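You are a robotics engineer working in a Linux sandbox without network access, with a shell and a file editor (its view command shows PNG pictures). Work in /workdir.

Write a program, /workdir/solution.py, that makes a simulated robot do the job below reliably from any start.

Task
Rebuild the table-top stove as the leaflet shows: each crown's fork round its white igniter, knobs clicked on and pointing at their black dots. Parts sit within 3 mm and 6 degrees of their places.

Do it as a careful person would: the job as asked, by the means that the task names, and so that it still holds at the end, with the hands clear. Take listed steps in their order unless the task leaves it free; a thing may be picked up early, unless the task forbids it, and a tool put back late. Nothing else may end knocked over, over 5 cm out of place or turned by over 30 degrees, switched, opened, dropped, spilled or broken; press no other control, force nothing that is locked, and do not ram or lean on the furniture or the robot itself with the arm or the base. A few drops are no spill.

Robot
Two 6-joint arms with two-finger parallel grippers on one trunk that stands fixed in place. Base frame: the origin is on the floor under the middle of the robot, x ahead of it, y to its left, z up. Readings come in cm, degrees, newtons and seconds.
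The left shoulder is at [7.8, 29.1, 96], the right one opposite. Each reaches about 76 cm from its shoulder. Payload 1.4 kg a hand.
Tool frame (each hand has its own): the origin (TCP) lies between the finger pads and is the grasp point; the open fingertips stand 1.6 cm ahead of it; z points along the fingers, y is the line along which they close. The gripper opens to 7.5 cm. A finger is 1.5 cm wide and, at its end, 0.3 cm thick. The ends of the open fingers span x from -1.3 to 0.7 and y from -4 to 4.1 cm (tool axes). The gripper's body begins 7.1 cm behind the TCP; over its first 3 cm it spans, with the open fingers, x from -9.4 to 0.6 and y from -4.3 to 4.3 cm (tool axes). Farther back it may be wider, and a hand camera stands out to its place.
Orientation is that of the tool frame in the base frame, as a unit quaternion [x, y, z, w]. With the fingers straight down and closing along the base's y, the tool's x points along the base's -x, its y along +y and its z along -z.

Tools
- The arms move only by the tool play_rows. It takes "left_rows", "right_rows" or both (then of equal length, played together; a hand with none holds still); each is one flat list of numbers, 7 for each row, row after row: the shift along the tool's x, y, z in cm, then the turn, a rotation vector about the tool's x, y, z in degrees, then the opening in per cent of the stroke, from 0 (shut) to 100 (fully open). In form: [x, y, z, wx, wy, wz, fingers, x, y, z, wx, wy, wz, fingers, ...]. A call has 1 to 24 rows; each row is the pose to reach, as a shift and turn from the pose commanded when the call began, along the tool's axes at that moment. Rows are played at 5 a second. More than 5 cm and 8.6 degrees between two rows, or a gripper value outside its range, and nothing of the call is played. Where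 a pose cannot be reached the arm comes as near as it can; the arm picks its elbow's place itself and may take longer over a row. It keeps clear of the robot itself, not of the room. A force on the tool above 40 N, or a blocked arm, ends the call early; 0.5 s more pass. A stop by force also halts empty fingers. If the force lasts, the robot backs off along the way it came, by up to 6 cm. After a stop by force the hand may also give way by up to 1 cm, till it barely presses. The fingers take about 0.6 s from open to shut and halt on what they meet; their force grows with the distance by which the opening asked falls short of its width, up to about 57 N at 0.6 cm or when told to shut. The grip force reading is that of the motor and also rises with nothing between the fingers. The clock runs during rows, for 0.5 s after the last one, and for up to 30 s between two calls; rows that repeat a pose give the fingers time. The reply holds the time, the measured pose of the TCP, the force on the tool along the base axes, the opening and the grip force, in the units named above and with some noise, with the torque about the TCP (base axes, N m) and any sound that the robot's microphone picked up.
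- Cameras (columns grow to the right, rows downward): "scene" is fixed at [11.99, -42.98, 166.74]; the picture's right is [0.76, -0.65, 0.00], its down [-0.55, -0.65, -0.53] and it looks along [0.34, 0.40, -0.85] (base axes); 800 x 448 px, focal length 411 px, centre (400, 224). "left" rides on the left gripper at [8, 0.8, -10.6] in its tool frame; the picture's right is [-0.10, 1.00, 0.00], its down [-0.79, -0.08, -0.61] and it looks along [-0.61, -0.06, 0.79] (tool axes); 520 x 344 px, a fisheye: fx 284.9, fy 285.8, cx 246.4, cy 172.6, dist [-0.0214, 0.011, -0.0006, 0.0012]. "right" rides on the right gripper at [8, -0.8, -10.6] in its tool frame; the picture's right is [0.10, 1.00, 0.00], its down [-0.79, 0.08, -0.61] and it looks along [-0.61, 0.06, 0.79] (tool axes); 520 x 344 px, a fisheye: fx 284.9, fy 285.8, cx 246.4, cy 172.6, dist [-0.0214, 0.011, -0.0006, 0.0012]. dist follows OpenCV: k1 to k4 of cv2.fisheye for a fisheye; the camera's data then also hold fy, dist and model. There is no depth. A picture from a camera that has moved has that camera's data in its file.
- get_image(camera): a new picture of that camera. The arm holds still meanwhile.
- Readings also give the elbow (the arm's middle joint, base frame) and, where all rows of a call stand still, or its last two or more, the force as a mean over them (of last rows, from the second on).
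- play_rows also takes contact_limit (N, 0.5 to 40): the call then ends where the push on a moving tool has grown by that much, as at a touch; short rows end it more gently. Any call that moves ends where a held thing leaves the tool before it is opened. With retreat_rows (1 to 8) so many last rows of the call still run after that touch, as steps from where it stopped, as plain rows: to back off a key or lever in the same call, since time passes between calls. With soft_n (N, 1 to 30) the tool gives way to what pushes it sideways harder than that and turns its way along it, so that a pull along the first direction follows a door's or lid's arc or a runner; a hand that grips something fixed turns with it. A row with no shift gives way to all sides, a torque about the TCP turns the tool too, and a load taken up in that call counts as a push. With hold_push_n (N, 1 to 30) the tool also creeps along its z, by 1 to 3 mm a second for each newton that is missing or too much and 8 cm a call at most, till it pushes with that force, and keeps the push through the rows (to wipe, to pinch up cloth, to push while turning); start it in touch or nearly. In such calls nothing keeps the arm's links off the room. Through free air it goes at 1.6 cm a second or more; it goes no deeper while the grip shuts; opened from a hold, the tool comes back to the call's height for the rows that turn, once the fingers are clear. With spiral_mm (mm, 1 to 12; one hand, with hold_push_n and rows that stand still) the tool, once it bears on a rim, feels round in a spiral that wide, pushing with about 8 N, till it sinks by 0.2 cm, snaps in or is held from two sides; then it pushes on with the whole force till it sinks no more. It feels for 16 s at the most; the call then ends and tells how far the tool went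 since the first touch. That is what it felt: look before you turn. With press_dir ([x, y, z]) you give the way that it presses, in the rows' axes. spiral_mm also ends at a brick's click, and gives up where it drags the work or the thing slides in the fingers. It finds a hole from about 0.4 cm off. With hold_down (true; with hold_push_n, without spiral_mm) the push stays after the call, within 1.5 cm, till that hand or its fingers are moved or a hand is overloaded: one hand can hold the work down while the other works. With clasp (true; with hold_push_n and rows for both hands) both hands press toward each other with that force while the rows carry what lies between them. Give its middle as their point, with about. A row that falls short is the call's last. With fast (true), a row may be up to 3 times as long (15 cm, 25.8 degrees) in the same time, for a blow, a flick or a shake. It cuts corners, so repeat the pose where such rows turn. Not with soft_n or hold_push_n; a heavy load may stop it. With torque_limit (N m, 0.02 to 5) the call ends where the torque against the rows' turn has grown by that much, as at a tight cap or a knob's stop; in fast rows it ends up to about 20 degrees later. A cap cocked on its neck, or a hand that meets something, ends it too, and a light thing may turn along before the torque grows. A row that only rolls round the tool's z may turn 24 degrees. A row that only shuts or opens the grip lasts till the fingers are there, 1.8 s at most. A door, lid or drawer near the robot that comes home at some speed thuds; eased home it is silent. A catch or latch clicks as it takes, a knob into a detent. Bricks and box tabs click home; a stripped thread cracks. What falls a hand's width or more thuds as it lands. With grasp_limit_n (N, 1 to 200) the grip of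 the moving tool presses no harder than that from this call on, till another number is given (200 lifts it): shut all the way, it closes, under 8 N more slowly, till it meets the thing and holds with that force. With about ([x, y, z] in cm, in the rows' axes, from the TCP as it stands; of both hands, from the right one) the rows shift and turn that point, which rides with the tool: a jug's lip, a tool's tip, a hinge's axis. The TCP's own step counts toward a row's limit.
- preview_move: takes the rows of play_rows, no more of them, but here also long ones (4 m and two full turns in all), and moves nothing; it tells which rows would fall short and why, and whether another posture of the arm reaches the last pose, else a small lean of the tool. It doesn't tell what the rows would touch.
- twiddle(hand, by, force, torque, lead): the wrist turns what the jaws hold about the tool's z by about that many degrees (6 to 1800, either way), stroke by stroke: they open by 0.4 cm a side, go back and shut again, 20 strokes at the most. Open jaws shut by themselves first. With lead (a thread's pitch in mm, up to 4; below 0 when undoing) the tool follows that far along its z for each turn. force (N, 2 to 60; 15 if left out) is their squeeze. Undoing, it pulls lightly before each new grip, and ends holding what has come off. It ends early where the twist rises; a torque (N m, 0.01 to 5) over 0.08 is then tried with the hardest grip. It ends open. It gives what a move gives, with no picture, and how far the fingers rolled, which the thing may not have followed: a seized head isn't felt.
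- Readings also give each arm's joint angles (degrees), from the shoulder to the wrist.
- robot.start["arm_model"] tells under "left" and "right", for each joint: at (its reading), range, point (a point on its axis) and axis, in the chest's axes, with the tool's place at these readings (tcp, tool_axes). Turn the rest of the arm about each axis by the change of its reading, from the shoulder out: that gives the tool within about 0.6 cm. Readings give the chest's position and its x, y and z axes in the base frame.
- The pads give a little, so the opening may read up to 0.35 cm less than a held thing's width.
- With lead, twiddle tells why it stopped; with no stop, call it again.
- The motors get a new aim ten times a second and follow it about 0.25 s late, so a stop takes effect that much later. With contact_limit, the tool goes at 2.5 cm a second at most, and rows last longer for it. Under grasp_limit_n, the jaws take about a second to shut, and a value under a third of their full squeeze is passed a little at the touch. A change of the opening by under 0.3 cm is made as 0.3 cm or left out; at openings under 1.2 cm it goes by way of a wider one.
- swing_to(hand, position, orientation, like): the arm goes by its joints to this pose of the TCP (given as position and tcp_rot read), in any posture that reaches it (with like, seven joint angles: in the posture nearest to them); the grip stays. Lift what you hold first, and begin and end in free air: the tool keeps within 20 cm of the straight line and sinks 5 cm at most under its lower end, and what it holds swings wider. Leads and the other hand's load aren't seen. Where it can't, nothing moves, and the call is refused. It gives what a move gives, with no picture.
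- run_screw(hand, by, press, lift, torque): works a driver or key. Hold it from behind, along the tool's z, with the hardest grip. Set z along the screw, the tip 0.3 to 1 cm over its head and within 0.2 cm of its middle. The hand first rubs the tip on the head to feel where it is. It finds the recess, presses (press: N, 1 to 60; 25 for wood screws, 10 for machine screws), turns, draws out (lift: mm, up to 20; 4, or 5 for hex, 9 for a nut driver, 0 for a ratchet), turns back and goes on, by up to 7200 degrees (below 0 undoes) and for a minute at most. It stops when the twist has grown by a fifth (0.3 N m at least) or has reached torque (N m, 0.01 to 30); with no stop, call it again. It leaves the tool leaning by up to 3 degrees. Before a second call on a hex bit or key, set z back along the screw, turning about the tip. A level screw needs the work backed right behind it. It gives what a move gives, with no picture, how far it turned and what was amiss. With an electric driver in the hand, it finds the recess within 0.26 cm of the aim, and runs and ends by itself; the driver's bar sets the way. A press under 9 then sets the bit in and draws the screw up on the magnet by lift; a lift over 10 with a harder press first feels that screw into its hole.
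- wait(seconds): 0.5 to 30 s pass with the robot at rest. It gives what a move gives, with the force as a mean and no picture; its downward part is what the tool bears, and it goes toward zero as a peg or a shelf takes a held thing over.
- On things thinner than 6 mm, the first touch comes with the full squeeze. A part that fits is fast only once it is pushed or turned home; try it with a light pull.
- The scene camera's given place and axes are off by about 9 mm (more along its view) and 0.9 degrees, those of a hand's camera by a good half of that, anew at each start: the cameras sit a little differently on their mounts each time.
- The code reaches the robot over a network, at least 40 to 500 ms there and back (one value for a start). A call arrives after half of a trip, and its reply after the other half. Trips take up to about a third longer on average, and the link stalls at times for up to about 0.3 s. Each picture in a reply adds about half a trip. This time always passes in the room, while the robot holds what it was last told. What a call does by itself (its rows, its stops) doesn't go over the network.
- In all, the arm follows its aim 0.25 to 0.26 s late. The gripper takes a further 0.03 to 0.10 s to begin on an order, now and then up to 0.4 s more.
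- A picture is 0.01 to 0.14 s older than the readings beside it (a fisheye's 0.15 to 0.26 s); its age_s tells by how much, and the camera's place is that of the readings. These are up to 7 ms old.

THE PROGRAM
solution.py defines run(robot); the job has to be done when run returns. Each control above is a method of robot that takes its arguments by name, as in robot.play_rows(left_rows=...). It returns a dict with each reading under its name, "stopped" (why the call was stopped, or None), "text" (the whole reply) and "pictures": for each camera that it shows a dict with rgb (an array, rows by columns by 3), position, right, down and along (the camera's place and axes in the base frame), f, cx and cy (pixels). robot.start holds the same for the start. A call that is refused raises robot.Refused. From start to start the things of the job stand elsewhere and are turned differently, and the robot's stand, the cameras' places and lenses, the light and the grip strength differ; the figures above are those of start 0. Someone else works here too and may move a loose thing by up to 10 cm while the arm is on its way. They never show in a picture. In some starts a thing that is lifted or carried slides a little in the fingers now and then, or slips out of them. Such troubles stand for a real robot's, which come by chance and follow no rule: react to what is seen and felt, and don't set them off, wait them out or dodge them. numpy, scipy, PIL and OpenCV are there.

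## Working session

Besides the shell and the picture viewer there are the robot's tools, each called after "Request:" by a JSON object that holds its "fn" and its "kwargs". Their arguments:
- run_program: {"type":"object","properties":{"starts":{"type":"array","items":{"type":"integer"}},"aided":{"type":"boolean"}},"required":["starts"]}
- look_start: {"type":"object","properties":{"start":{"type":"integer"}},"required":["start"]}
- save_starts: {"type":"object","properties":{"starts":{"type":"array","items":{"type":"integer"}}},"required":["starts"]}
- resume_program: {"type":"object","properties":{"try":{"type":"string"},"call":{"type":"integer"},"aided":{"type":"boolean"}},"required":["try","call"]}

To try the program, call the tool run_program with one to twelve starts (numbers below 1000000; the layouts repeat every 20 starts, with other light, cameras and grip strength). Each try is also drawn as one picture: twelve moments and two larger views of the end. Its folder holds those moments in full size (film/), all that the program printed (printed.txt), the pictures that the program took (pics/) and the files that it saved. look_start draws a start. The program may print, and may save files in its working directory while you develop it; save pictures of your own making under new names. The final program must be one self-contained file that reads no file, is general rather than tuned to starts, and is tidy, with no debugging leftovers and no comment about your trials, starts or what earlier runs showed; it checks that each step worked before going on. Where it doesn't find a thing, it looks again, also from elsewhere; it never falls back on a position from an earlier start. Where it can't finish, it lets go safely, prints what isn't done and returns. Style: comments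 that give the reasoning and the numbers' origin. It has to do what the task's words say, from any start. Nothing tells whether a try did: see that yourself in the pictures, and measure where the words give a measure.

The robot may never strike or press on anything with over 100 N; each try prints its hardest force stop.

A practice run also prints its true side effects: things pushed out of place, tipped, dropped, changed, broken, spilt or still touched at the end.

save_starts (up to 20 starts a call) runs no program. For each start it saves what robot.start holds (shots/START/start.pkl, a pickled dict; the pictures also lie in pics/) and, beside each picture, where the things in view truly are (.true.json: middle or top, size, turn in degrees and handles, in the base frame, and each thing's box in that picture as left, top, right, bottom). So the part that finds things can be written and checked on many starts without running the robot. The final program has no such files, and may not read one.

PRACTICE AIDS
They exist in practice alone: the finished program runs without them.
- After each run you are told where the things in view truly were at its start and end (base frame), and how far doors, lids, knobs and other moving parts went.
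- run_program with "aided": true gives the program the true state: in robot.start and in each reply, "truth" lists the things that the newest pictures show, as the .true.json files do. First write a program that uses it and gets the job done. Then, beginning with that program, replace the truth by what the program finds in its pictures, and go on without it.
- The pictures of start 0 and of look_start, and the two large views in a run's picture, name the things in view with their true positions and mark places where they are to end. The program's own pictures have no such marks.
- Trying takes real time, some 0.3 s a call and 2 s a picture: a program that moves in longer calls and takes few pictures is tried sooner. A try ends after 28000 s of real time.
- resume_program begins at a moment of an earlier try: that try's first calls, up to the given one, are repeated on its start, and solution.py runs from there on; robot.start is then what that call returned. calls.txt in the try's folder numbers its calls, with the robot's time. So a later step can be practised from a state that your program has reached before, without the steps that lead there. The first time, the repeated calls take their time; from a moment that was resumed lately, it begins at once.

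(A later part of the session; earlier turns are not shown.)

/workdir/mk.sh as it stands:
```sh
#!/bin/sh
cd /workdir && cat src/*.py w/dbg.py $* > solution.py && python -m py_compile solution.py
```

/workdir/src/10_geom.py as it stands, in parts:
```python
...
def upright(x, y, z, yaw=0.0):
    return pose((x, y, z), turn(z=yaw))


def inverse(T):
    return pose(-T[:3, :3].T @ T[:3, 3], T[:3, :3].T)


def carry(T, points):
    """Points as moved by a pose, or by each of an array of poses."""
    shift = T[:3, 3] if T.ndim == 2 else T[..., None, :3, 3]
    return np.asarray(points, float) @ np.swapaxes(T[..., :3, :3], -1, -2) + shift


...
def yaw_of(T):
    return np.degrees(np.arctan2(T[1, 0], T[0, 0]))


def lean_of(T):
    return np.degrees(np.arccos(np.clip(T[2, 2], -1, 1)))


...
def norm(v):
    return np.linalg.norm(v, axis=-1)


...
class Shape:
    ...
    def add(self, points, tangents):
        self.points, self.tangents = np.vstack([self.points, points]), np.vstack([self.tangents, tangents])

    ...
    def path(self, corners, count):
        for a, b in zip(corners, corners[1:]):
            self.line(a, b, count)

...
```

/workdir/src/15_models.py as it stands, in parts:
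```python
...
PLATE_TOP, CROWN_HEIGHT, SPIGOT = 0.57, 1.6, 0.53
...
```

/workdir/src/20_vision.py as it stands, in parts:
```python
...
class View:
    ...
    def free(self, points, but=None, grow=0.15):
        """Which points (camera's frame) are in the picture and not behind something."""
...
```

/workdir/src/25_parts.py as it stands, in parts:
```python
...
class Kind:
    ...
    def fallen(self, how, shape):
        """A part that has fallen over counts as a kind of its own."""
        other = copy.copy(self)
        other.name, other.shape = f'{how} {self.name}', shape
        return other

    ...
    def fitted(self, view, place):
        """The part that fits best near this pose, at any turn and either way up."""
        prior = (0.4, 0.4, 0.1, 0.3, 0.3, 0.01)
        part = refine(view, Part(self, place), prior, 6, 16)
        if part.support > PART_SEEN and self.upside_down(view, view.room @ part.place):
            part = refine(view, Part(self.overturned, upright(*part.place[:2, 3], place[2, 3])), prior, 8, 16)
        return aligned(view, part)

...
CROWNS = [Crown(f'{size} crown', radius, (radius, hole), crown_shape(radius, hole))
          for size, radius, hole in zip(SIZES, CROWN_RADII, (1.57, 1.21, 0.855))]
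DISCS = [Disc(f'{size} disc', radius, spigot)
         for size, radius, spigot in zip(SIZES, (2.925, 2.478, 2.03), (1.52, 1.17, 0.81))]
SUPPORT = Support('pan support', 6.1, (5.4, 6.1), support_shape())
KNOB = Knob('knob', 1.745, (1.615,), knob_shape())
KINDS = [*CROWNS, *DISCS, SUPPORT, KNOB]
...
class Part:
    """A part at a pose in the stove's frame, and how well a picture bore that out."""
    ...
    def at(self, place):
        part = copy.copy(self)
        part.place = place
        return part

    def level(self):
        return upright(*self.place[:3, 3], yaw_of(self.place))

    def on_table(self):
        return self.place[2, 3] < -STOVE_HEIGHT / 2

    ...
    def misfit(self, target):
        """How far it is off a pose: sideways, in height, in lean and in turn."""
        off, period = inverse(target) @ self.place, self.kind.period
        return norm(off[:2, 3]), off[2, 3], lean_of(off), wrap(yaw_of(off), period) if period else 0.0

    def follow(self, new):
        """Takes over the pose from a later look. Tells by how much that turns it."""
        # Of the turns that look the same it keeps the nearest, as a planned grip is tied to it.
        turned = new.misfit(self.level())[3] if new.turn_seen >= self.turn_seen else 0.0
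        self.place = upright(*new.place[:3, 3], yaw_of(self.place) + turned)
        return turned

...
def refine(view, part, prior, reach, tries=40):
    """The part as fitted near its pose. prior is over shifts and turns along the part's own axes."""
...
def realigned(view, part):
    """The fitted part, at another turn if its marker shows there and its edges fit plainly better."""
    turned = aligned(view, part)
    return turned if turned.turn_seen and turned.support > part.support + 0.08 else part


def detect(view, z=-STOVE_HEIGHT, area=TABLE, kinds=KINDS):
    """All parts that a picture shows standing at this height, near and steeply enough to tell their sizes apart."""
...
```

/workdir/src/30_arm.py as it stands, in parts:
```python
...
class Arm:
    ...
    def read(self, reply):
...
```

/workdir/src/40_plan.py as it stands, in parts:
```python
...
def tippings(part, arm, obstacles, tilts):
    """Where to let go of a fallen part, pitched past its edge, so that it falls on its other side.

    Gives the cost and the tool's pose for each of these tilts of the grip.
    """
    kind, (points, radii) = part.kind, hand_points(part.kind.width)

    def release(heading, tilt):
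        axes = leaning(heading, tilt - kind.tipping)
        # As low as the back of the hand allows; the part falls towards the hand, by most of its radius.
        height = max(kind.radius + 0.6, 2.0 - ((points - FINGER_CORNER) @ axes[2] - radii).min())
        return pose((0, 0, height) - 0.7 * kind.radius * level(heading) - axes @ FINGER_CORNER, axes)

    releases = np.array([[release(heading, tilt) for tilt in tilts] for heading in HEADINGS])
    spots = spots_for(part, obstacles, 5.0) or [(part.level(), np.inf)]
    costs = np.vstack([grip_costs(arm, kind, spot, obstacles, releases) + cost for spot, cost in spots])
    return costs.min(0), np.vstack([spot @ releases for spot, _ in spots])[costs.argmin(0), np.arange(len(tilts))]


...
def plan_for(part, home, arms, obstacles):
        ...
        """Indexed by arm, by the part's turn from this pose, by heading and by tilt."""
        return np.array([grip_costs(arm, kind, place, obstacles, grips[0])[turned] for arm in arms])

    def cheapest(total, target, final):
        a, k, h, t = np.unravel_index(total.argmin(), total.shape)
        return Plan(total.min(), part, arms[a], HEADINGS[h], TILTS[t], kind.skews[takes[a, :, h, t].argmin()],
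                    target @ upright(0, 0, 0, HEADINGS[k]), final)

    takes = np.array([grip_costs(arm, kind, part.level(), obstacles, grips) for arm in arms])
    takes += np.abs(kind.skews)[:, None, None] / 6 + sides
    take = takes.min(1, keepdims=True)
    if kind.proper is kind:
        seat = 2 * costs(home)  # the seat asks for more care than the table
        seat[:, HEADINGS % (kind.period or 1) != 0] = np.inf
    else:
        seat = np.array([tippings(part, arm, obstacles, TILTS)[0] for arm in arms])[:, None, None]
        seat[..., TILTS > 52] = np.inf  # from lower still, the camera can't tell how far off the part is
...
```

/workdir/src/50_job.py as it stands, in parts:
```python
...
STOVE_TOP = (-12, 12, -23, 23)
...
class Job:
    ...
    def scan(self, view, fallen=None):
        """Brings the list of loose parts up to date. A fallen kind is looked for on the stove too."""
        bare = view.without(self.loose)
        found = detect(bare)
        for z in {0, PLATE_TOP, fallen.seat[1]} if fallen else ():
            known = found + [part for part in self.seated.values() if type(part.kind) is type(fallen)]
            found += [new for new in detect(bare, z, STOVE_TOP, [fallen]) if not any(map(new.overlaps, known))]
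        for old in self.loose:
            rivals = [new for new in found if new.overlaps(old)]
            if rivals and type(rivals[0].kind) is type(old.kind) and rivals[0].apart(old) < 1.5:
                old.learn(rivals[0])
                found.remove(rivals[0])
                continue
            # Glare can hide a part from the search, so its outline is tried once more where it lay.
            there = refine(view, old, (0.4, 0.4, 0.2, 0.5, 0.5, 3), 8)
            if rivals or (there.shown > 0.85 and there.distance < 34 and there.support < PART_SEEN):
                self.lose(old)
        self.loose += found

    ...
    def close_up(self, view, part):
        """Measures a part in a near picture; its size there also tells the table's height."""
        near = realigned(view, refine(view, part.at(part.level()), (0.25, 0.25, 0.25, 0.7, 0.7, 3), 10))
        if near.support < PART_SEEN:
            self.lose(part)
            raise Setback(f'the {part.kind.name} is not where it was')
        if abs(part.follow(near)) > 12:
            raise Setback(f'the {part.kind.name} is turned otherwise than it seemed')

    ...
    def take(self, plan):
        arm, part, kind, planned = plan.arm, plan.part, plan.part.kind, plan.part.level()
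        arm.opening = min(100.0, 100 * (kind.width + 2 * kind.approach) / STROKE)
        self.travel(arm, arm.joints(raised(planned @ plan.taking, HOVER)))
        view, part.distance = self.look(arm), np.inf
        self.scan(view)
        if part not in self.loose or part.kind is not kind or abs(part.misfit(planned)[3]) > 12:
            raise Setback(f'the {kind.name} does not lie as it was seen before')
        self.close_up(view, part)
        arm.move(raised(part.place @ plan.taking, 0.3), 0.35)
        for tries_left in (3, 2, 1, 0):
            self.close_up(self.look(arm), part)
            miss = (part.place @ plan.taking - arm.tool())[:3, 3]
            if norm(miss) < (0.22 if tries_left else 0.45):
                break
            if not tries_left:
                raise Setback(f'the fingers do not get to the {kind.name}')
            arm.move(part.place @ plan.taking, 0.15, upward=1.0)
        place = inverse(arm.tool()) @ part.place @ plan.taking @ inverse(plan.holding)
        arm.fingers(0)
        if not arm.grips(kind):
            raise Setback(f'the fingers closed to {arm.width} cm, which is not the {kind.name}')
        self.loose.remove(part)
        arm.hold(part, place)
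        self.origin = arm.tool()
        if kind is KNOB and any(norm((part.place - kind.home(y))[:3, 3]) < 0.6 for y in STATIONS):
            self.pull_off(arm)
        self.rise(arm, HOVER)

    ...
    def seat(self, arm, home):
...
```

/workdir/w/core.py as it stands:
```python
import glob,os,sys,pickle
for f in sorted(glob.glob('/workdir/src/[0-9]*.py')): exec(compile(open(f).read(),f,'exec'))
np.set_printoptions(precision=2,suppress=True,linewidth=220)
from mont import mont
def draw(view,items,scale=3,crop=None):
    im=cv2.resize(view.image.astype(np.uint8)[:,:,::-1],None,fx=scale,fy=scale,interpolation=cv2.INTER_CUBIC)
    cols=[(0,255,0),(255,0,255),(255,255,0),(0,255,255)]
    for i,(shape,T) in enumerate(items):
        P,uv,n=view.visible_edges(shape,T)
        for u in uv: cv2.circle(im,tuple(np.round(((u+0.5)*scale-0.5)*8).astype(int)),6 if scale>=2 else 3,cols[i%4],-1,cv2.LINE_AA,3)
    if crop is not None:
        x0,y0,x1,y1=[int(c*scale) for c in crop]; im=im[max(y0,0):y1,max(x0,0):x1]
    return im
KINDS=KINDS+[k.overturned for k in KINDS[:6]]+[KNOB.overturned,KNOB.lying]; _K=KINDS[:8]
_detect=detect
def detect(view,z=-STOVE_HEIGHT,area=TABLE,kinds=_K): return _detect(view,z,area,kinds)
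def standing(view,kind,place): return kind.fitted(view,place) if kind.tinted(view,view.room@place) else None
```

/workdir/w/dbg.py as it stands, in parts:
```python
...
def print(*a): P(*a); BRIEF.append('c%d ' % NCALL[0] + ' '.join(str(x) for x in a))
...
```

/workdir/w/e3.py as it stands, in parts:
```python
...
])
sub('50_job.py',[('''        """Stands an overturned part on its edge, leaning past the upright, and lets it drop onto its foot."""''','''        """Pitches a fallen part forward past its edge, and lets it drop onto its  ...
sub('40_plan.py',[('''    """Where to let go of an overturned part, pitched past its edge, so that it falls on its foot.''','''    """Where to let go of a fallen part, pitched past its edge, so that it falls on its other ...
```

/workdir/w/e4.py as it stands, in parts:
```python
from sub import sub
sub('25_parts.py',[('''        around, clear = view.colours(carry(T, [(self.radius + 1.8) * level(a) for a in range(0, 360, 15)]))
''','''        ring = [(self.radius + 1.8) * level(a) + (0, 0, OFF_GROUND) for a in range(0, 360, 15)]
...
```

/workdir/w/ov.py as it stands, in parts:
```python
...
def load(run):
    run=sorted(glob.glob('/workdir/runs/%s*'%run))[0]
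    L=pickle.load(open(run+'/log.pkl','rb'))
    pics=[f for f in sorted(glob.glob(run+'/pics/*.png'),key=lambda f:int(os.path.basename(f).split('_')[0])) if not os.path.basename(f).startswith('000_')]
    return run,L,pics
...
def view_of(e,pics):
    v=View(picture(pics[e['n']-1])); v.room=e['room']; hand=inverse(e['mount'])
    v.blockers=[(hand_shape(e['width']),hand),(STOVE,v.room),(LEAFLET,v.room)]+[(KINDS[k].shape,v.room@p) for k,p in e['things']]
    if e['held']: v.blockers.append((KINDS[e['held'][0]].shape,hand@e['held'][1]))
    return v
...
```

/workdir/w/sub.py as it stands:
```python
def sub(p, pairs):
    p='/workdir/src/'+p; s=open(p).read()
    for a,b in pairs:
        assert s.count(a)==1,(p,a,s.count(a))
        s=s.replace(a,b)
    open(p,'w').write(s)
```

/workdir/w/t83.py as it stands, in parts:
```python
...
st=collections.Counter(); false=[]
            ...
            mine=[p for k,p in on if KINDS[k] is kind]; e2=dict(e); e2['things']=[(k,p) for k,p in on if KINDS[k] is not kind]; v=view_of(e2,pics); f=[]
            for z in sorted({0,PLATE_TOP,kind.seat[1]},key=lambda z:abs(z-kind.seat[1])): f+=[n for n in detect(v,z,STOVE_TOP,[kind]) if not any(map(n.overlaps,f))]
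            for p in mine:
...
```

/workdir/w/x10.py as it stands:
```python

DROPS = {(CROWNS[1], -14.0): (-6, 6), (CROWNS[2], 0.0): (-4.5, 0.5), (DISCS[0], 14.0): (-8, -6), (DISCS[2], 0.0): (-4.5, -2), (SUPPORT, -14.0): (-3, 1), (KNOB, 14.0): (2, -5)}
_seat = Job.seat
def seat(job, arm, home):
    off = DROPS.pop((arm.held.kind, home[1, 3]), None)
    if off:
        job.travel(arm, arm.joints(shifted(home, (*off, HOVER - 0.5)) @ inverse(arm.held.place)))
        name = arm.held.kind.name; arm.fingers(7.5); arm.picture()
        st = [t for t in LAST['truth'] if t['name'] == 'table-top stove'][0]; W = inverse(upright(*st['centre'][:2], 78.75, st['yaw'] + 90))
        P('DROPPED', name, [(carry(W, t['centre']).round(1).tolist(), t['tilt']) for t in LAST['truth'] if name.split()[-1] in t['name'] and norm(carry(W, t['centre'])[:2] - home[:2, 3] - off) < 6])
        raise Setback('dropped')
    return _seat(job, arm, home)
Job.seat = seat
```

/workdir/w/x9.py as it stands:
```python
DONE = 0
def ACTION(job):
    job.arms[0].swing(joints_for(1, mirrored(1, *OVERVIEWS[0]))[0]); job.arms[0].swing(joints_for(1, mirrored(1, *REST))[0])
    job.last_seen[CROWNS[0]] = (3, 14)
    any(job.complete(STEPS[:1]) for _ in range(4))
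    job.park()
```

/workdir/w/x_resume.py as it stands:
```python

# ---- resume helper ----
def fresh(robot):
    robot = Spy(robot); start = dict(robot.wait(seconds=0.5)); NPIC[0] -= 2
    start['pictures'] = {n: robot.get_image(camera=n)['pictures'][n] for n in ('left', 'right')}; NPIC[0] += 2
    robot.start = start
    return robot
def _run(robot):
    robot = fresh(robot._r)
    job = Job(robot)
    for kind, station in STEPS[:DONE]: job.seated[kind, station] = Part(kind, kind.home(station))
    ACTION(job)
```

```bash
cd /workdir/w && cat > e5.py <<'EOF'
from sub import sub
sub('25_parts.py',[('''    def level(self):
        return upright(*self.place[:3, 3], yaw_of(self.place))

''','''    def resting(self):
        """Its pose, set level if it stands on the table. On the stove it may lean on something."""
        return upright(*self.place[:3, 3], yaw_of(self.place)) if self.on_table() else self.place

'''),
('''        turned = new.misfit(self.level())[3] if new.turn_seen >= self.turn_seen else 0.0
        self.place = upright(*new.place[:3, 3], yaw_of(self.place) + turned)
''','''        turned = new.misfit(self.resting())[3] if new.turn_seen >= self.turn_seen else 0.0
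        self.place = new.resting() @ upright(0, 0, 0, yaw_of(self.place) + turned - yaw_of(new.place))
'''),
('''        prior = (0.4, 0.4, 0.1, 0.3, 0.3, 0.01)
        part = refine(view, Part(self, place), prior, 6, 16)
''','''        part = Part(self, place)
        prior = (0.4, 0.4, 0.1, 0.3, 0.3, 0.01) if part.on_table() else (0.4, 0.4, 0.3, 6, 6, 0.01)
        part = refine(view, part, prior, 6 if part.on_table() else 10, 16)
'''),
])
sub('40_plan.py',[('[(part.level(), np.inf)]','[(part.place, np.inf)]'),('kind, part.level(), obstacles','kind, part.resting(), obstacles')])
sub('50_job.py',[('''        near = realigned(view, refine(view, part.at(part.level()), (0.25, 0.25, 0.25, 0.7, 0.7, 3), 10))
''','''        lean = 0.7 if part.on_table() else 3
        near = realigned(view, refine(view, part.at(part.resting()), (0.25, 0.25, 0.25, lean, lean, 3), 10))
'''),('plan.part.level()','plan.part.resting()'),
('for z in {0, PLATE_TOP, fallen.seat[1]} if fallen else ():','for z in {PLATE_TOP / 2, max(PLATE_TOP / 2, fallen.seat[1])} if fallen else ():')])
EOF
python e5.py && sed -i 's/for z in sorted({0,PLATE_TOP,kind.seat\[1\]}/for z in sorted({PLATE_TOP\/2,max(PLATE_TOP\/2,kind.seat[1])}/' t83.py && cat > t84.py <<'EOF'
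from ov import *
for r,kind,c in (('034_start45',CROWNS[2],(-2.6,0.6)),('034_start45',CROWNS[1],(-3,-7.5)),('034_start45',DISCS[0],(-6.9,8.4)),('034_start45',SUPPORT,(0.2,-13.1)),('034_start42',KNOB,(-6.9,9.6))):
    run,L,pics=load(r); out=[]; seen=set()
    for e in L['log']:
        if e['held'] or e['n'] in seen or not e['truth'] or len(out)>=9: continue
        seen.add(e['n']); st=[t for x in L['log'] for t in x['truth'] or [] if t['name']=='table-top stove'][0]; W=inverse(upright(*st['centre'][:2],78.75,st['yaw']+90))
        if not any(kind.name.split()[-1] in t['name'] and norm(carry(W,t['centre'])[:2]-c)<1 for t in e['truth']): continue
        e2=dict(e); e2['things']=[(k,p) for k,p in e['things'] if p[2,3]>-2 and norm(p[:2,3]-c)>2]; v=view_of(e2,pics)
        if not v.free(carry(v.room,[(*c,1.7)]))[0]: continue
        f=[p for p in detect(v,PLATE_TOP/2,STOVE_TOP,[kind]) if norm(p.place[:2,3]-c)<2]
        out.append('#%d '%e['n']+(' '.join('%s %s l%.0f y%.0f s%.2f'%(p.kind.name[:2],p.place[:3,3].round(1),lean_of(p.place),yaw_of(p.place),p.support) for p in f) or '-'))
    print(kind.name,*out,sep='\n   ')
EOF
(python t84.py > o1.txt & python t83.py 029 4 > o2.txt; wait); cat o1.txt o2.txt
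```

```text
small crown
   #41 sm [-2.3  0.6  0.5] l11 y1 s0.81
   #42 sm [-2.1  0.4  0.4] l9 y-0 s0.72
   #43 sm [-2.2  0.4  0.4] l8 y-1 s0.76
   #44 sm [-2.   0.4  0.4] l9 y0 s0.73
   #46 -
   #49 sm [-2.1  0.6  0.4] l11 y0 s0.82
   #50 sm [-2.2  0.6  0.5] l11 y1 s0.67
   #51 sm [-2.3  0.6  0.6] l10 y1 s0.78
   #52 sm [-2.2  0.5  0.4] l9 y-1 s0.71
medium crown
   #27 me [-3.  -7.6  0.1] l1 y1 s0.76
   #28 me [-3.  -7.6  0. ] l1 y1 s0.77
   #29 me [-3.  -7.6  0. ] l0 y1 s0.81
   #30 me [-2.9 -7.5 -0. ] l0 y0 s0.81
   #31 me [-3.  -7.6  0. ] l0 y1 s0.80
large disc
   #143 la [-7.   8.4  0.1] l0 y0 s0.64
   #144 la [-6.9  8.4  0.1] l0 y-0 s0.72
   #145 -
pan support
   #169 pa [  0.5 -13.2   0.4] l4 y0 s0.68
   #170 pa [  0.5 -13.2   0.4] l4 y0 s0.71
   #171 pa [  0.5 -13.2   0.5] l4 y90 s0.74
   #172 pa [  0.5 -13.1   0.4] l4 y0 s0.69
   #174 pa [  0.5 -13.1   0.4] l4 y0 s0.74
   #176 pa [  0.3 -13.2   0.6] l4 y1 s0.68
   #177 pa [  0.5 -13.2   0.4] l4 y0 s0.68
   #178 pa [  0.5 -13.2   0.5] l4 y-0 s0.67
   #179 pa [  0.5 -13.2   0.5] l4 y0 s0.65
knob
   #177 kn [-6.9  9.7  0. ] l2 y-0 s0.87
   #178 kn [-6.9  9.6  0.1] l1 y-0 s0.85
   #179 kn [-6.9  9.7  0. ] l1 y-0 s0.76
   #180 kn [-6.9  9.7  0. ] l1 y-0 s0.73
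[(('knob', 'found'), 5), (('large disc', 'found'), 1), (('large disc', 'missed'), 6), (('medium crown', 'found'), 3), (('medium crown', 'missed'), 3), (('pan support', 'found'), 14), (('small crown', 'found'), 3), (('small crown', 'missed'), 3), (('small disc', 'missed'), 9)]
3
('start26', 40, 'small disc', [-6.4, -19.5, 1.7], 0.83, 1.0)
('start26', 97, 'large disc', [2.9, 13.5, 1.9], 0.73, 0.52)
('start29', 27, 'large disc', [-9.1, 21.3, 1.5], 0.77, 1.0)
```

```bash
cd /workdir/w && sed -i 's/^DROPS = .*/DROPS = {(CROWNS[1], -14.0): (-5, 3), (CROWNS[2], 0.0): (-4.5, 0.5), (DISCS[0], 14.0): (-6, -4), (DISCS[1], -14.0): (-0.9, 0.3), (SUPPORT, -14.0): (-1, 1.5), (KNOB, 14.0): (0.8, -0.5)}/' x10.py && cd .. && ./mk.sh w/x10.py
```

```text
(no output)
```

Request:
{"fn": "run_program", "kwargs": {"starts": [45,47], "aided": true}}

```text
start 45: the program ran to its end; ended at 1097 s after 744 calls; force stops 0; side effects: none; picture: runs/035_start45/film.png
truly, at the start (base frame, cm): table-top stove middle [60.8, -8.6, 77.4], turned -90.0 degrees; large burner crown middle [42.9, 3.0, 74.8], turned -163.0 degrees; large burner disc middle [54.5, -36.2, 74.6], turned -111.0 degrees; pan support middle [71.4, 24.7, 76.1], turned 158.0 degrees; small burner crown middle [42.0, -12.9, 74.8], turned -25.0 degrees; small burner disc middle [58.4, -45.1, 74.6], turned 25.0 degrees; pan support middle [71.7, -40.8, 76.1], turned 50.0 degrees; medium burner crown middle [41.4, -5.5, 74.8], turned 89.0 degrees; medium burner disc middle [43.4, -36.7, 74.6], turned -167.0 degrees; pan support middle [51.0, 26.3, 76.1], turned 129.0 degrees; red stove knob middle [44.9, 12.6, 75.2], turned 180.0 degrees; red stove knob middle [40.2, -20.6, 75.2], turned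 -118.0 degrees; red stove knob middle [40.8, -28.0, 75.2], turned -40.0 degrees
truly, at the end (base frame, cm): table-top stove middle [60.8, -8.6, 77.4], turned -90.0 degrees; large burner crown middle [63.3, 5.5, 80.2], turned -91.0 degrees; large burner disc middle [64.0, 5.5, 81.0], turned -52.0 degrees; pan support middle [63.8, -8.6, 80.9], turned 89.0 degrees; small burner crown middle [63.2, -8.6, 80.2], turned -89.0 degrees; small burner disc middle [63.9, -8.6, 81.0], turned 71.0 degrees; pan support middle [63.7, -22.7, 80.9], turned 89.0 degrees; medium burner crown middle [63.1, -22.5, 80.2], turned -90.0 degrees; medium burner disc middle [63.7, -22.5, 81.0], turned -167.0 degrees; pan support middle [63.8, 5.4, 80.9], turned 90.0 degrees; red stove knob middle [53.2, -8.5, 80.2], turned -90.0 degrees; red stove knob middle [53.3, 5.5, 80.2], turned -89.0 degrees; red stove knob middle [53.1, -22.5, 80.2], turned -90.0 degrees
c122 Setback: dropped. | c183 Setback: dropped. | c277 Setback: dropped. | c329 Setback: dropped. | c460 Setback: dropped. | c549 Setback: dropped. | c649 lying knob is not where it was.
calls 744 pics 171 robot time 1097.0 real 1529

start 47: the program ran to its end; ended at 1232 s after 775 calls; force stops 0; side effects: none; picture: runs/035_start47/film.png
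truly, at the start (base frame, cm): table-top stove middle [65.3, -3.5, 77.4], turned -89.0 degrees; large burner crown middle [46.8, 9.8, 74.8], turned 124.0 degrees; large burner disc middle [56.7, -31.5, 74.6], turned -124.0 degrees; pan support middle [67.1, 30.6, 76.1], turned -68.0 degrees; small burner crown middle [46.6, -8.7, 74.8], turned -175.0 degrees; small burner disc middle [45.5, -30.3, 74.6], turned -9.0 degrees; pan support middle [75.8, -33.8, 76.1], turned -5.0 degrees; medium burner crown middle [47.5, 0.2, 74.8], turned 95.0 degrees; medium burner disc middle [51.7, -41.8, 74.6], turned -132.0 degrees; pan support middle [49.1, 32.5, 76.1], turned 76.0 degrees; red stove knob middle [48.0, 19.1, 75.2], turned -69.0 degrees; red stove knob middle [44.7, -15.2, 75.2], turned -104.0 degrees; red stove knob middle [49.9, -21.6, 75.2], turned -99.0 degrees
truly, at the end (base frame, cm): table-top stove middle [65.3, -3.5, 77.4], turned -89.0 degrees; large burner crown middle [67.4, 10.6, 80.2], turned -89.0 degrees; large burner disc middle [68.1, 10.6, 81.0], turned -93.0 degrees; pan support middle [67.9, 10.6, 80.9], turned -89.0 degrees; small burner crown middle [67.7, -3.4, 80.2], turned -89.0 degrees; small burner disc middle [68.3, -3.5, 81.0], turned 6.0 degrees; pan support middle [68.6, -17.5, 80.9], turned 1.0 degrees; medium burner crown middle [68.1, -17.4, 80.2], turned -89.0 degrees; medium burner disc middle [68.8, -17.4, 81.0], turned -116.0 degrees; pan support middle [68.3, -3.3, 80.9], turned 2.0 degrees; red stove knob middle [61.8, 7.1, 80.5], turned -127.0 degrees; red stove knob middle [57.4, 10.3, 80.2], turned -90.0 degrees; red stove knob middle [58.1, -17.7, 80.2], turned -88.0 degrees
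c123 Setback: dropped. | c184 STOP row 5 (right hand): held thing left tool; commande | c211 Setback: dropped. | c301 Setback: dropped. | c356 Setback: dropped. | c498 Setback: dropped. | c597 Setback: dropped. | c756 knob is not where it was. | c775 Not done: the knob of the small burner.
calls 775 pics 183 robot time 1231.5 real 1641
```

```bash
cd /workdir/w && for s in 45 47; do echo == $s; grep "DROPPED" ../runs/035_start$s/log.txt | cut -c1-150; done; sed -n '/DROPPED knob/,$p' ../runs/035_start45/log.txt | grep "TAKE\|Setback\|SITS k\|TIGHT"  | cut -c1-130; echo;  sed -n '/DROPPED knob/,$p' ../runs/035_start47/log.txt | grep "TAKE\|Setback\|SITS k\|TIGHT\|loose"  | cut -c1-130 | uniq | head -40
```

```text
== 45
DROPPED medium crown [([-3.3, -10.3, 1.2], 8)]
DROPPED small crown [([-3.1, 0.9, 1.2], 10)]
DROPPED large disc [([-3.3, 10.1, 0.7], 0)]
DROPPED medium disc [([2.0, -13.9, 2.8], 0)]
DROPPED pan support [([1.2, -12.2, 2.7], 4)]
DROPPED knob [([-3.3, 9.1, 1.2], 180)]
== 47
DROPPED medium crown [([-3.4, -10.3, 1.2], 8)]
DROPPED small crown [([-4.1, 1.1, 1.2], 7)]
DROPPED large disc [([-4.6, 9.9, 0.7], 0)]
DROPPED medium disc [([2.2, -13.8, 2.8], 0)]
DROPPED pan support [([1.5, -12.1, 2.7], 4)]
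DROPPED knob [([-3.3, 10.7, 1.8], 158)]
  Setback: dropped.
TAKE knob right [-20.43 -12.3   -4.8 ] tilt 35 head 0 cost 4.8 final c553
  SITS knob 0.73 [ 0.13  0.11  0.59 -0.63]
TAKE knob right [-20.05 -19.48  -4.61] tilt 10 head 50 cost 0.7 final c584
  SITS knob 0.79 [ 0.09  0.08  0.02 -0.24]
TAKE overturned knob right [-3.53  9.18  0.27] tilt 48 head 30 cost 7.7 final c620
TAKE lying knob right [-12.04 -29.42  -4.76] tilt 35 head 74 cost 7.7 final c643
  Setback: the lying knob is not where it was.
TAKE lying knob right [-11.93 -29.5   -4.77] tilt 48 head 74 cost 7.9 final c654
TAKE overturned knob right [-11.06 -28.42  -4.76] tilt 41 head -15 cost 3.8 final c681
TAKE knob right [-12.2  -32.03  -4.75] tilt 19 head -110 cost 2.5 final c704
  SITS knob 0.81 [ 0.07  0.05  0.24 -0.74]
  SITS knob 0.78 [ 0.03  0.04  0.22 -0.64]
  SITS knob 0.81 [ 0.06  0.06  0.05 -0.12]
  SITS knob 0.79 [0.1  0.06 0.11 0.48]

  Setback: dropped.
  loose 2 k(-16,-18) k(-21,-11)
  loose 3 k(-16,-18) k(-21,-11) lk(-4,11^)
TAKE knob left [-20.99 -11.18  -4.72] tilt 30 head -44 cost 4.4 final c629
  loose 3 k(-16,-18) k(-21,-11) lk(-4,11^)
  SITS knob 0.86 [ 0.05  0.02  0.11 -1.47]
TAKE knob right [-15.87 -17.75  -4.74] tilt 19 head 6 cost 1.2 final c677
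  loose 2 k(-16,-18) lk(-4,11^)
  SITS knob 0.87 [0.07 0.01 0.06 0.09]
  loose 0 
  loose 1 lk(-4,11^)
  loose 0 
  loose 1 k(-9,-12^)
TAKE knob right [ -9.29 -11.74   0.11] tilt 30 head -47 cost 5.0 final c752
  loose 1 k(-9,-12^)
  Setback: the knob is not where it was.
  loose 0 
  loose 1 lk(-3,11^)
    loose 1 lk(-3,11^)
  SITS knob 0.91 [ 0.04 -0.01  0.08 -0.12]
    loose 1 lk(-3,11^)
    loose 0 
  SITS knob 0.87 [ 0.06  0.01  0.08 -1.23]
```

```bash
cd /workdir/w && (python t57.py > o1.txt 2>&1 & python t75.py > o2.txt 2>&1; wait); cat o1.txt; tail -22 o2.txt | cut -c1-150; cd ..; ./mk.sh w/x_resume.py w/x9.py
```

```text
('crown', -8) 78 mean [ 0.03  0.02  0.21 -0.55  0.81] sd [0.01 0.01 0.1  1.9  0.05] max [0.07 0.05 0.48 8.  ] min sup 0.65
('crown', 0) 78 mean [0.03 0.02 0.16 0.11 0.82] sd [0.01 0.01 0.07 0.63 0.05] max [0.07 0.05 0.38 1.72] min sup 0.65
('crown', 8) 78 mean [0.03 0.02 0.19 1.86 0.8 ] sd [0.01 0.01 0.08 3.04 0.06] max [ 0.07  0.05  0.44 10.22] min sup 0.58
('disc', 0) 80 mean [ 0.06 -0.01  0.16  0.    0.74] sd [0.03 0.02 0.11 0.   0.06] max [0.13 0.07 0.61 0.  ] min sup 0.55
('knob', -8) 78 mean [ 0.05  0.02  0.28 -0.48  0.83] sd [0.04 0.04 0.32 0.62 0.04] max [0.31 0.16 2.88 2.26] min sup 0.72
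('knob', 0) 78 mean [ 0.04  0.01  0.19 -0.03  0.83] sd [0.02 0.02 0.13 0.57 0.04] max [0.11 0.08 0.73 1.71] min sup 0.65
('knob', 8) 78 mean [0.05 0.01 0.31 0.41 0.83] sd [0.04 0.03 0.29 0.65 0.04] max [0.31 0.17 2.63 2.94] min sup 0.70
('support', -8) 117 mean [ 0.09 -0.01  0.2  -0.17  0.67] sd [0.04 0.03 0.11 0.39 0.05] max [0.19 0.1  0.5  1.  ] min sup 0.53
('support', 0) 117 mean [ 0.09 -0.01  0.2  -0.16  0.67] sd [0.04 0.03 0.11 0.39 0.05] max [0.2  0.1  0.51 1.  ] min sup 0.53
('support', 8) 117 mean [ 0.09 -0.01  0.2  -0.16  0.67] sd [0.04 0.03 0.11 0.39 0.05] max [0.2  0.11 0.52 1.01] min sup 0.53
[[0.39 0.6 ]
 [3.08 4.67]
 [3.71 5.59]]
Traceback (most recent call last):
  File "/workdir/w/t75.py", line 48, in <module>
    for s in range(int(sys.argv[1]),20,2):
                       ~~~~~~~~^^^
IndexError: list index out of range
```

Request:
{"fn": "resume_program", "kwargs": {"try": "029_start29", "call": 117, "aided": true}}

```text
start 29: the program ran to its end; ended at 445 s after 132 calls; force stops 0; side effects: none; picture: runs/036_start29/film.png
truly, at the start (base frame, cm): table-top stove middle [66.1, -12.0, 77.4], turned -91.0 degrees; large burner crown middle [47.2, -1.1, 74.8], turned -155.0 degrees; large burner disc middle [55.0, -41.5, 74.6], turned -66.0 degrees; pan support middle [71.1, 22.5, 76.1], turned -103.0 degrees; small burner crown middle [49.7, -21.7, 74.8], turned 139.0 degrees; small burner disc middle [56.2, -49.8, 74.6], turned 8.0 degrees; pan support middle [72.4, -44.5, 76.1], turned -21.0 degrees; medium burner crown middle [47.9, -11.2, 74.8], turned 178.0 degrees; medium burner disc middle [42.3, -47.3, 74.6], turned 69.0 degrees; pan support middle [51.8, 20.1, 76.1], turned -51.0 degrees; red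 stove knob middle [49.1, 7.4, 75.2], turned -51.0 degrees; red stove knob middle [42.2, -29.3, 75.2], turned 75.0 degrees; red stove knob middle [49.1, -33.4, 75.2], turned -47.0 degrees
truly, at the end (base frame, cm): table-top stove middle [66.1, -12.0, 77.4], turned -91.0 degrees; large burner crown middle [68.7, 2.0, 80.2], turned -91.0 degrees; large burner disc middle [55.0, -41.5, 74.6], turned -66.0 degrees; pan support middle [71.1, 22.5, 76.1], turned -103.0 degrees; small burner crown middle [49.7, -21.7, 74.8], turned 139.0 degrees; small burner disc middle [56.2, -49.8, 74.6], turned 8.0 degrees; pan support middle [72.4, -44.5, 76.1], turned -21.0 degrees; medium burner crown middle [47.9, -11.2, 74.8], turned 178.0 degrees; medium burner disc middle [42.3, -47.3, 74.6], turned 69.0 degrees; pan support middle [51.8, 20.1, 76.1], turned -51.0 degrees; red stove knob middle [49.1, 7.4, 75.2], turned -51.0 degrees; red stove knob middle [42.2, -29.3, 75.2], turned 75.0 degrees; red stove knob middle [49.1, -33.4, 75.2], turned -47.0 degrees
c75 large crown is not where it was.
calls 132 pics 33 robot time 445.0 real 250
```

```bash
cd /workdir/w && sed -n '/TAKE/,$p' ../runs/036_start29/log.txt | grep -v "press\|loose" | cut -c1-150 | head -40; (python t75.py 0 > o1.txt 2>&1 & python t75.py 1 > o2.txt 2>&1; wait); cat o1.txt o2.txt | cut -c1-120
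```

```text
TAKE large crown left [ 3.13 13.95  0.51] tilt 58 head -38 cost 83.6 [-20.  12.] c39
  #14 c42 fix 0.70/583 d0.17
  close [ 3.04 13.99  0.58] 64.7 miss [-0.24  0.21 -4.72]
  #15 c46 fix 0.63/559 d0.31
  close [ 3.14 13.95  0.57] 65.6 miss [ 0.27 -0.06 -0.4 ]
  #16 c52 fix 0.65/529 d0.06
  close [ 3.07 13.95  0.57] 65.1 miss [ 0.01 -0.14  0.38]
  #17 c55 fix 0.63/547 d0.16
  close [ 3.09 13.96  0.57] 66.0 miss [-0.13 -0.01  0.07]
set_down c57 
  #18 c60 fix 0.51/438 d0.41 load 0.81  [-0.   0.  -0.2  0.1 -0.3 -0. ] at [-20.52  12.46   0.2 ] lean 0.3 yaw 75.1 w 5.41
  lower c60 
    let_go c63 
explore c66 
TAKE large crown left [-19.59  11.9   -4.75] tilt 59 head 29 cost 36.8 final c66
  #19 c69 fix 0.54/291 d0.27
  close [-19.57  11.87  -4.61] 77.5 miss [-0.29 -0.05 -4.48]
  #20 c72 fix NO 0.77/32 d0.04 marks 0.61/515 d0.05
  close [-19.56  11.89  -4.64] 78.2 miss [-0.05  0.13 -0.35]
  #21 c75 fix NO 0.78/31 d0.06 marks 0.40/550 d0.49
clear_hand c75 
  Setback: the large crown is not where it was.
explore c77 
survey c77 [-20.  12.   0.]
  #22 c80 fix 0.68/637 d0.16
TAKE large crown left [-19.59  12.    -4.69] tilt 59 head 31 cost 39.3 final c80
  #23 c83 fix 0.57/292 d0.13
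  close [-19.62  11.88  -4.6 ] 77.6 miss [ 0.17 -0.38 -4.46]
  #24 c86 fix NO 0.80/32 d0.08 marks 0.65/477 d0.07
  close [-19.65  11.87  -4.64] 77.5 miss [-0.27  0.17 -0.55]
  #25 c90 fix NO 0.80/31 d0.07 marks 0.51/632 d0.46
  close [-19.73  11.79  -4.67] 77.1 miss [-0.11  0.02 -0.08]
seat c92 
  #26 c96 fix 0.65/814 d0.31 load 0.59  [ 0.  -0.  -0.  -0.2 -0.7 -0.1] at [ 2.62 13.87  4.28] lean 1.5 yaw 0.1 w 5.35
  #27 c102 fix 0.62/709 d0.16 load 0.59  [ 0.   0.  -0.  -0.2 -0.9  0.1] at [ 2.86 13.97  2.5 ] lean 0.2 yaw -0.6 w 5.35
  #28 c108 fix 0.61/625 d0.03 load 0.59  [ 0.   0.  -0.  -0.3 -0.8  0.2] at [ 2.85 14.25  1.32] lean 0.5 yaw 0.0 w 5.35
  #29 c114 fix 0.62/672 d0.12 load 0.61  [ 0.  -0.  -0.  -0.2 -0.9 -0. ] at [ 3.05 14.1   1.86] lean 0.3 yaw 0.3 w 5.35
  #30 c119 fix 0.60/683 d0.06 load 0.62  [-0.   0.1 -0.1  1.4  0.7  0.2] at [ 2.9  14.01  1.8 ] lean 2.1 yaw -0.3 w 5.35
  push_in c119 
    #31 c123 fix 0.63/583 d0.29 load 0.66  [ 0.  -0.  -0.  -0.  -0.5 -0.4] at [ 2.92 14.13  0.61] lean 2.5 yaw 0.3 w 5.35
Traceback (most recent call last):
  File "/workdir/w/t75.py", line 49, in <module>
    t0=time.time(); print(s,len(Ls[s]),[play(*scene(Ls[s],np.random.default_rng(s*10+i))) for i in range(int(sys.argv[2]
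                                                                                                             ~~~~~~~~^^^
IndexError: list index out of range
Traceback (most recent call last):
  File "/workdir/w/t75.py", line 49, in <module>
    t0=time.time(); print(s,len(Ls[s]),[play(*scene(Ls[s],np.random.default_rng(s*10+i))) for i in range(int(sys.argv[2]
                                                                                                             ~~~~~~~~^^^
IndexError: list index out of range
```

```bash
cd /workdir/w && python - <<'EOF'
from ov import *
run,L,pics=load('036_start29'); off=len(pics)-max(e['n'] for e in L['log']); print(off,[os.path.basename(p) for p in pics[:4]],pics[-1][-14:])
ims=[]
for n in (20,21,24,25):
    e=[e for e in L['log'] if e['n']==n][-1]; v=view_of(e,pics[2:]); items=[(KINDS[k].shape,v.room@p) for k,p in e['things']]
    im=np.ascontiguousarray(draw(v,items,1.5)[::-1,::-1]); cv2.putText(im,'#%d'%n,(5,20),0,0.7,(0,255,255),2); ims.append(im)
cv2.imwrite('a.png',np.vstack([np.hstack(ims[:2]),np.hstack(ims[2:])]))
EOF
(python t75.py 0 2 > o1.txt 2>&1 & python t75.py 1 2 > o2.txt 2>&1; wait); cat o1.txt o2.txt | cut -c1-120
```

```text
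1 ['146_left.png', '148_left.png', '149_right.png', '154_right.png'] s/289_left.png
0 13 [(14, 11, 50, []), (14, 11, 50, [])] 11s
2 13 [(15, 10, 46, []), (15, 10, 46, [])] 18s
4 13 [(14, 10, 42, []), (14, 10, 44, [])] 15s
6 13 [(14, 10, 42, []), (13, 10, 44, [])] 18s
8 13 [(15, 12, 44, []), (15, 11, 48, [])] 12s
10 13 [(15, 14, 52, []), (14, 14, 52, [])] 9s
12 13 [(15, 15, 52, []), (15, 16, 52, [])] 15s
14 13 [(16, 12, 44, []), (15, 11, 48, [])] 15s
16 13 [(12, 7, 48, []), (12, 8, 48, [])] 6s
18 13 [(13, 14, 50, []), (13, 11, 50, [])] 15s
1 13 [(13, 13, 52, []), (15, 22, 54, [])] 20s
3 13 [(14, 11, 46, []), (14, 11, 50, [])] 10s
5 13 [(13, 13, 50, []), (14, 12, 48, [])] 8s
7 13 [(15, 15, 52, []), (15, 16, 52, [])] 12s
9 13 [(17, 41, 56, []), (17, 30, 54, [])] 19s
11 13 [(12, 8, 48, []), (12, 9, 48, [])] 14s
13 13 [(14, 10, 50, []), (14, 10, 50, [])] 13s
15 13 [(14, 14, 50, []), (15, 13, 50, [])] 11s
17 13 [(14, 12, 52, []), (14, 12, 50, [])] 8s
19 13 [(14, 11, 48, []), (14, 11, 46, [])] 11s
```

View /workdir/w/a.png

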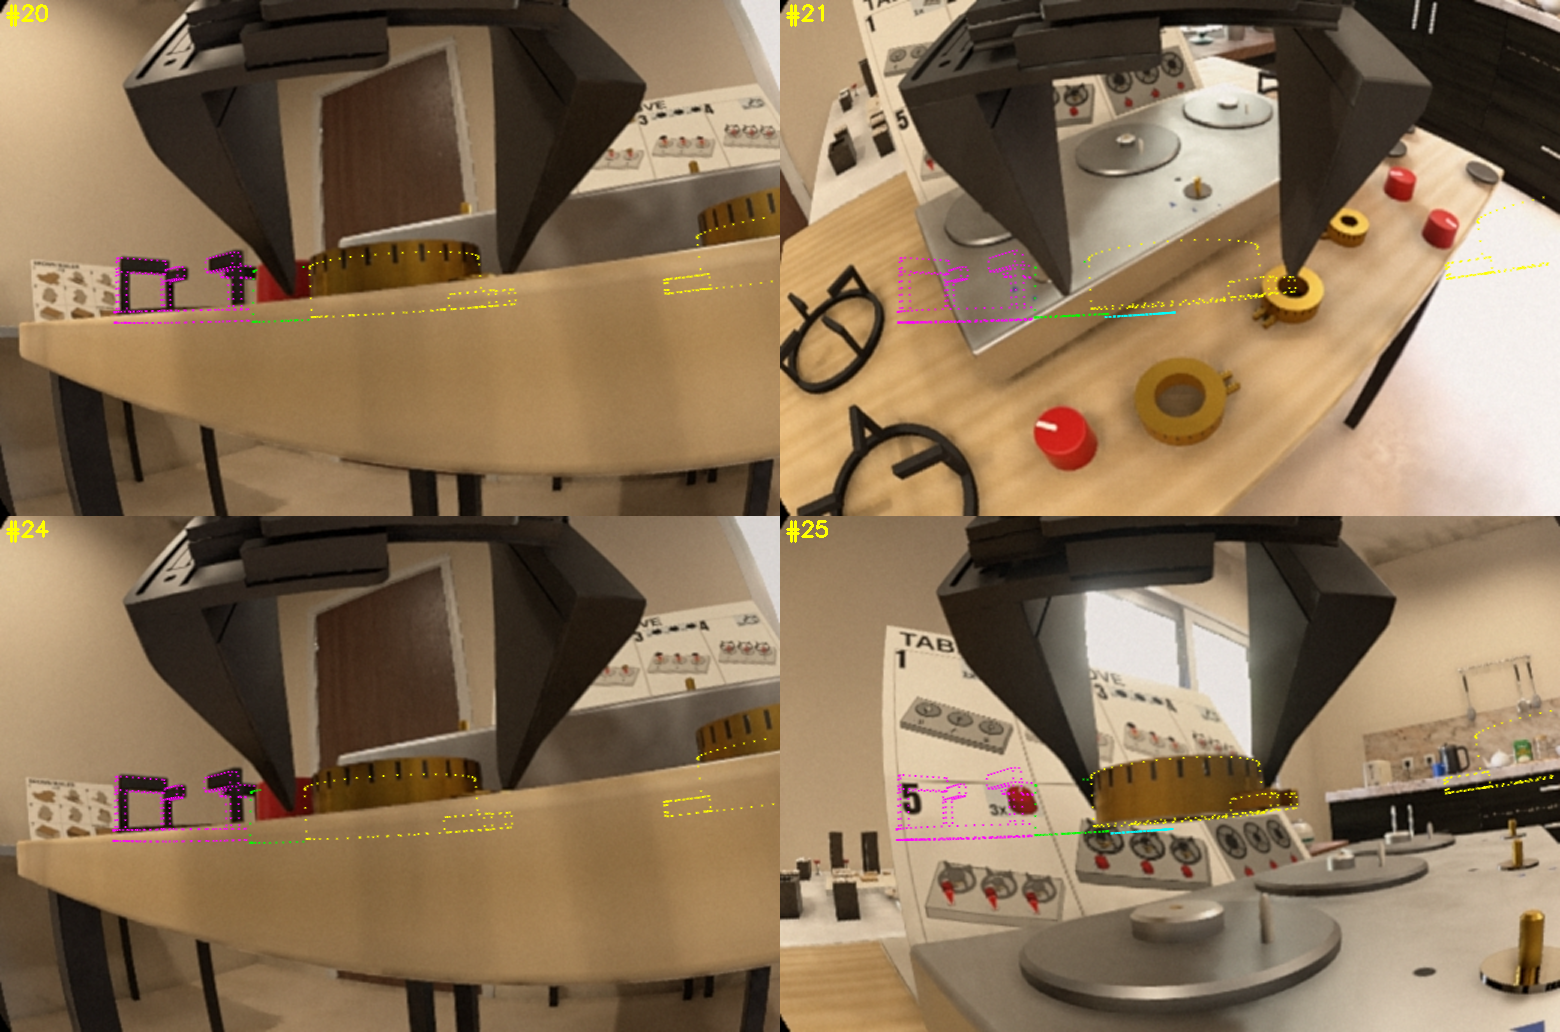

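```bash
cd /workdir && ./mk.sh && awk 'length>120 {print FILENAME": "FNR}' src/*.py; cat src/*.py > /tmp/f.py && python -c "import ast;ast.parse(open('/tmp/f.py').read())" && cp -r src src_bak_037
```

```text
(no output)
```

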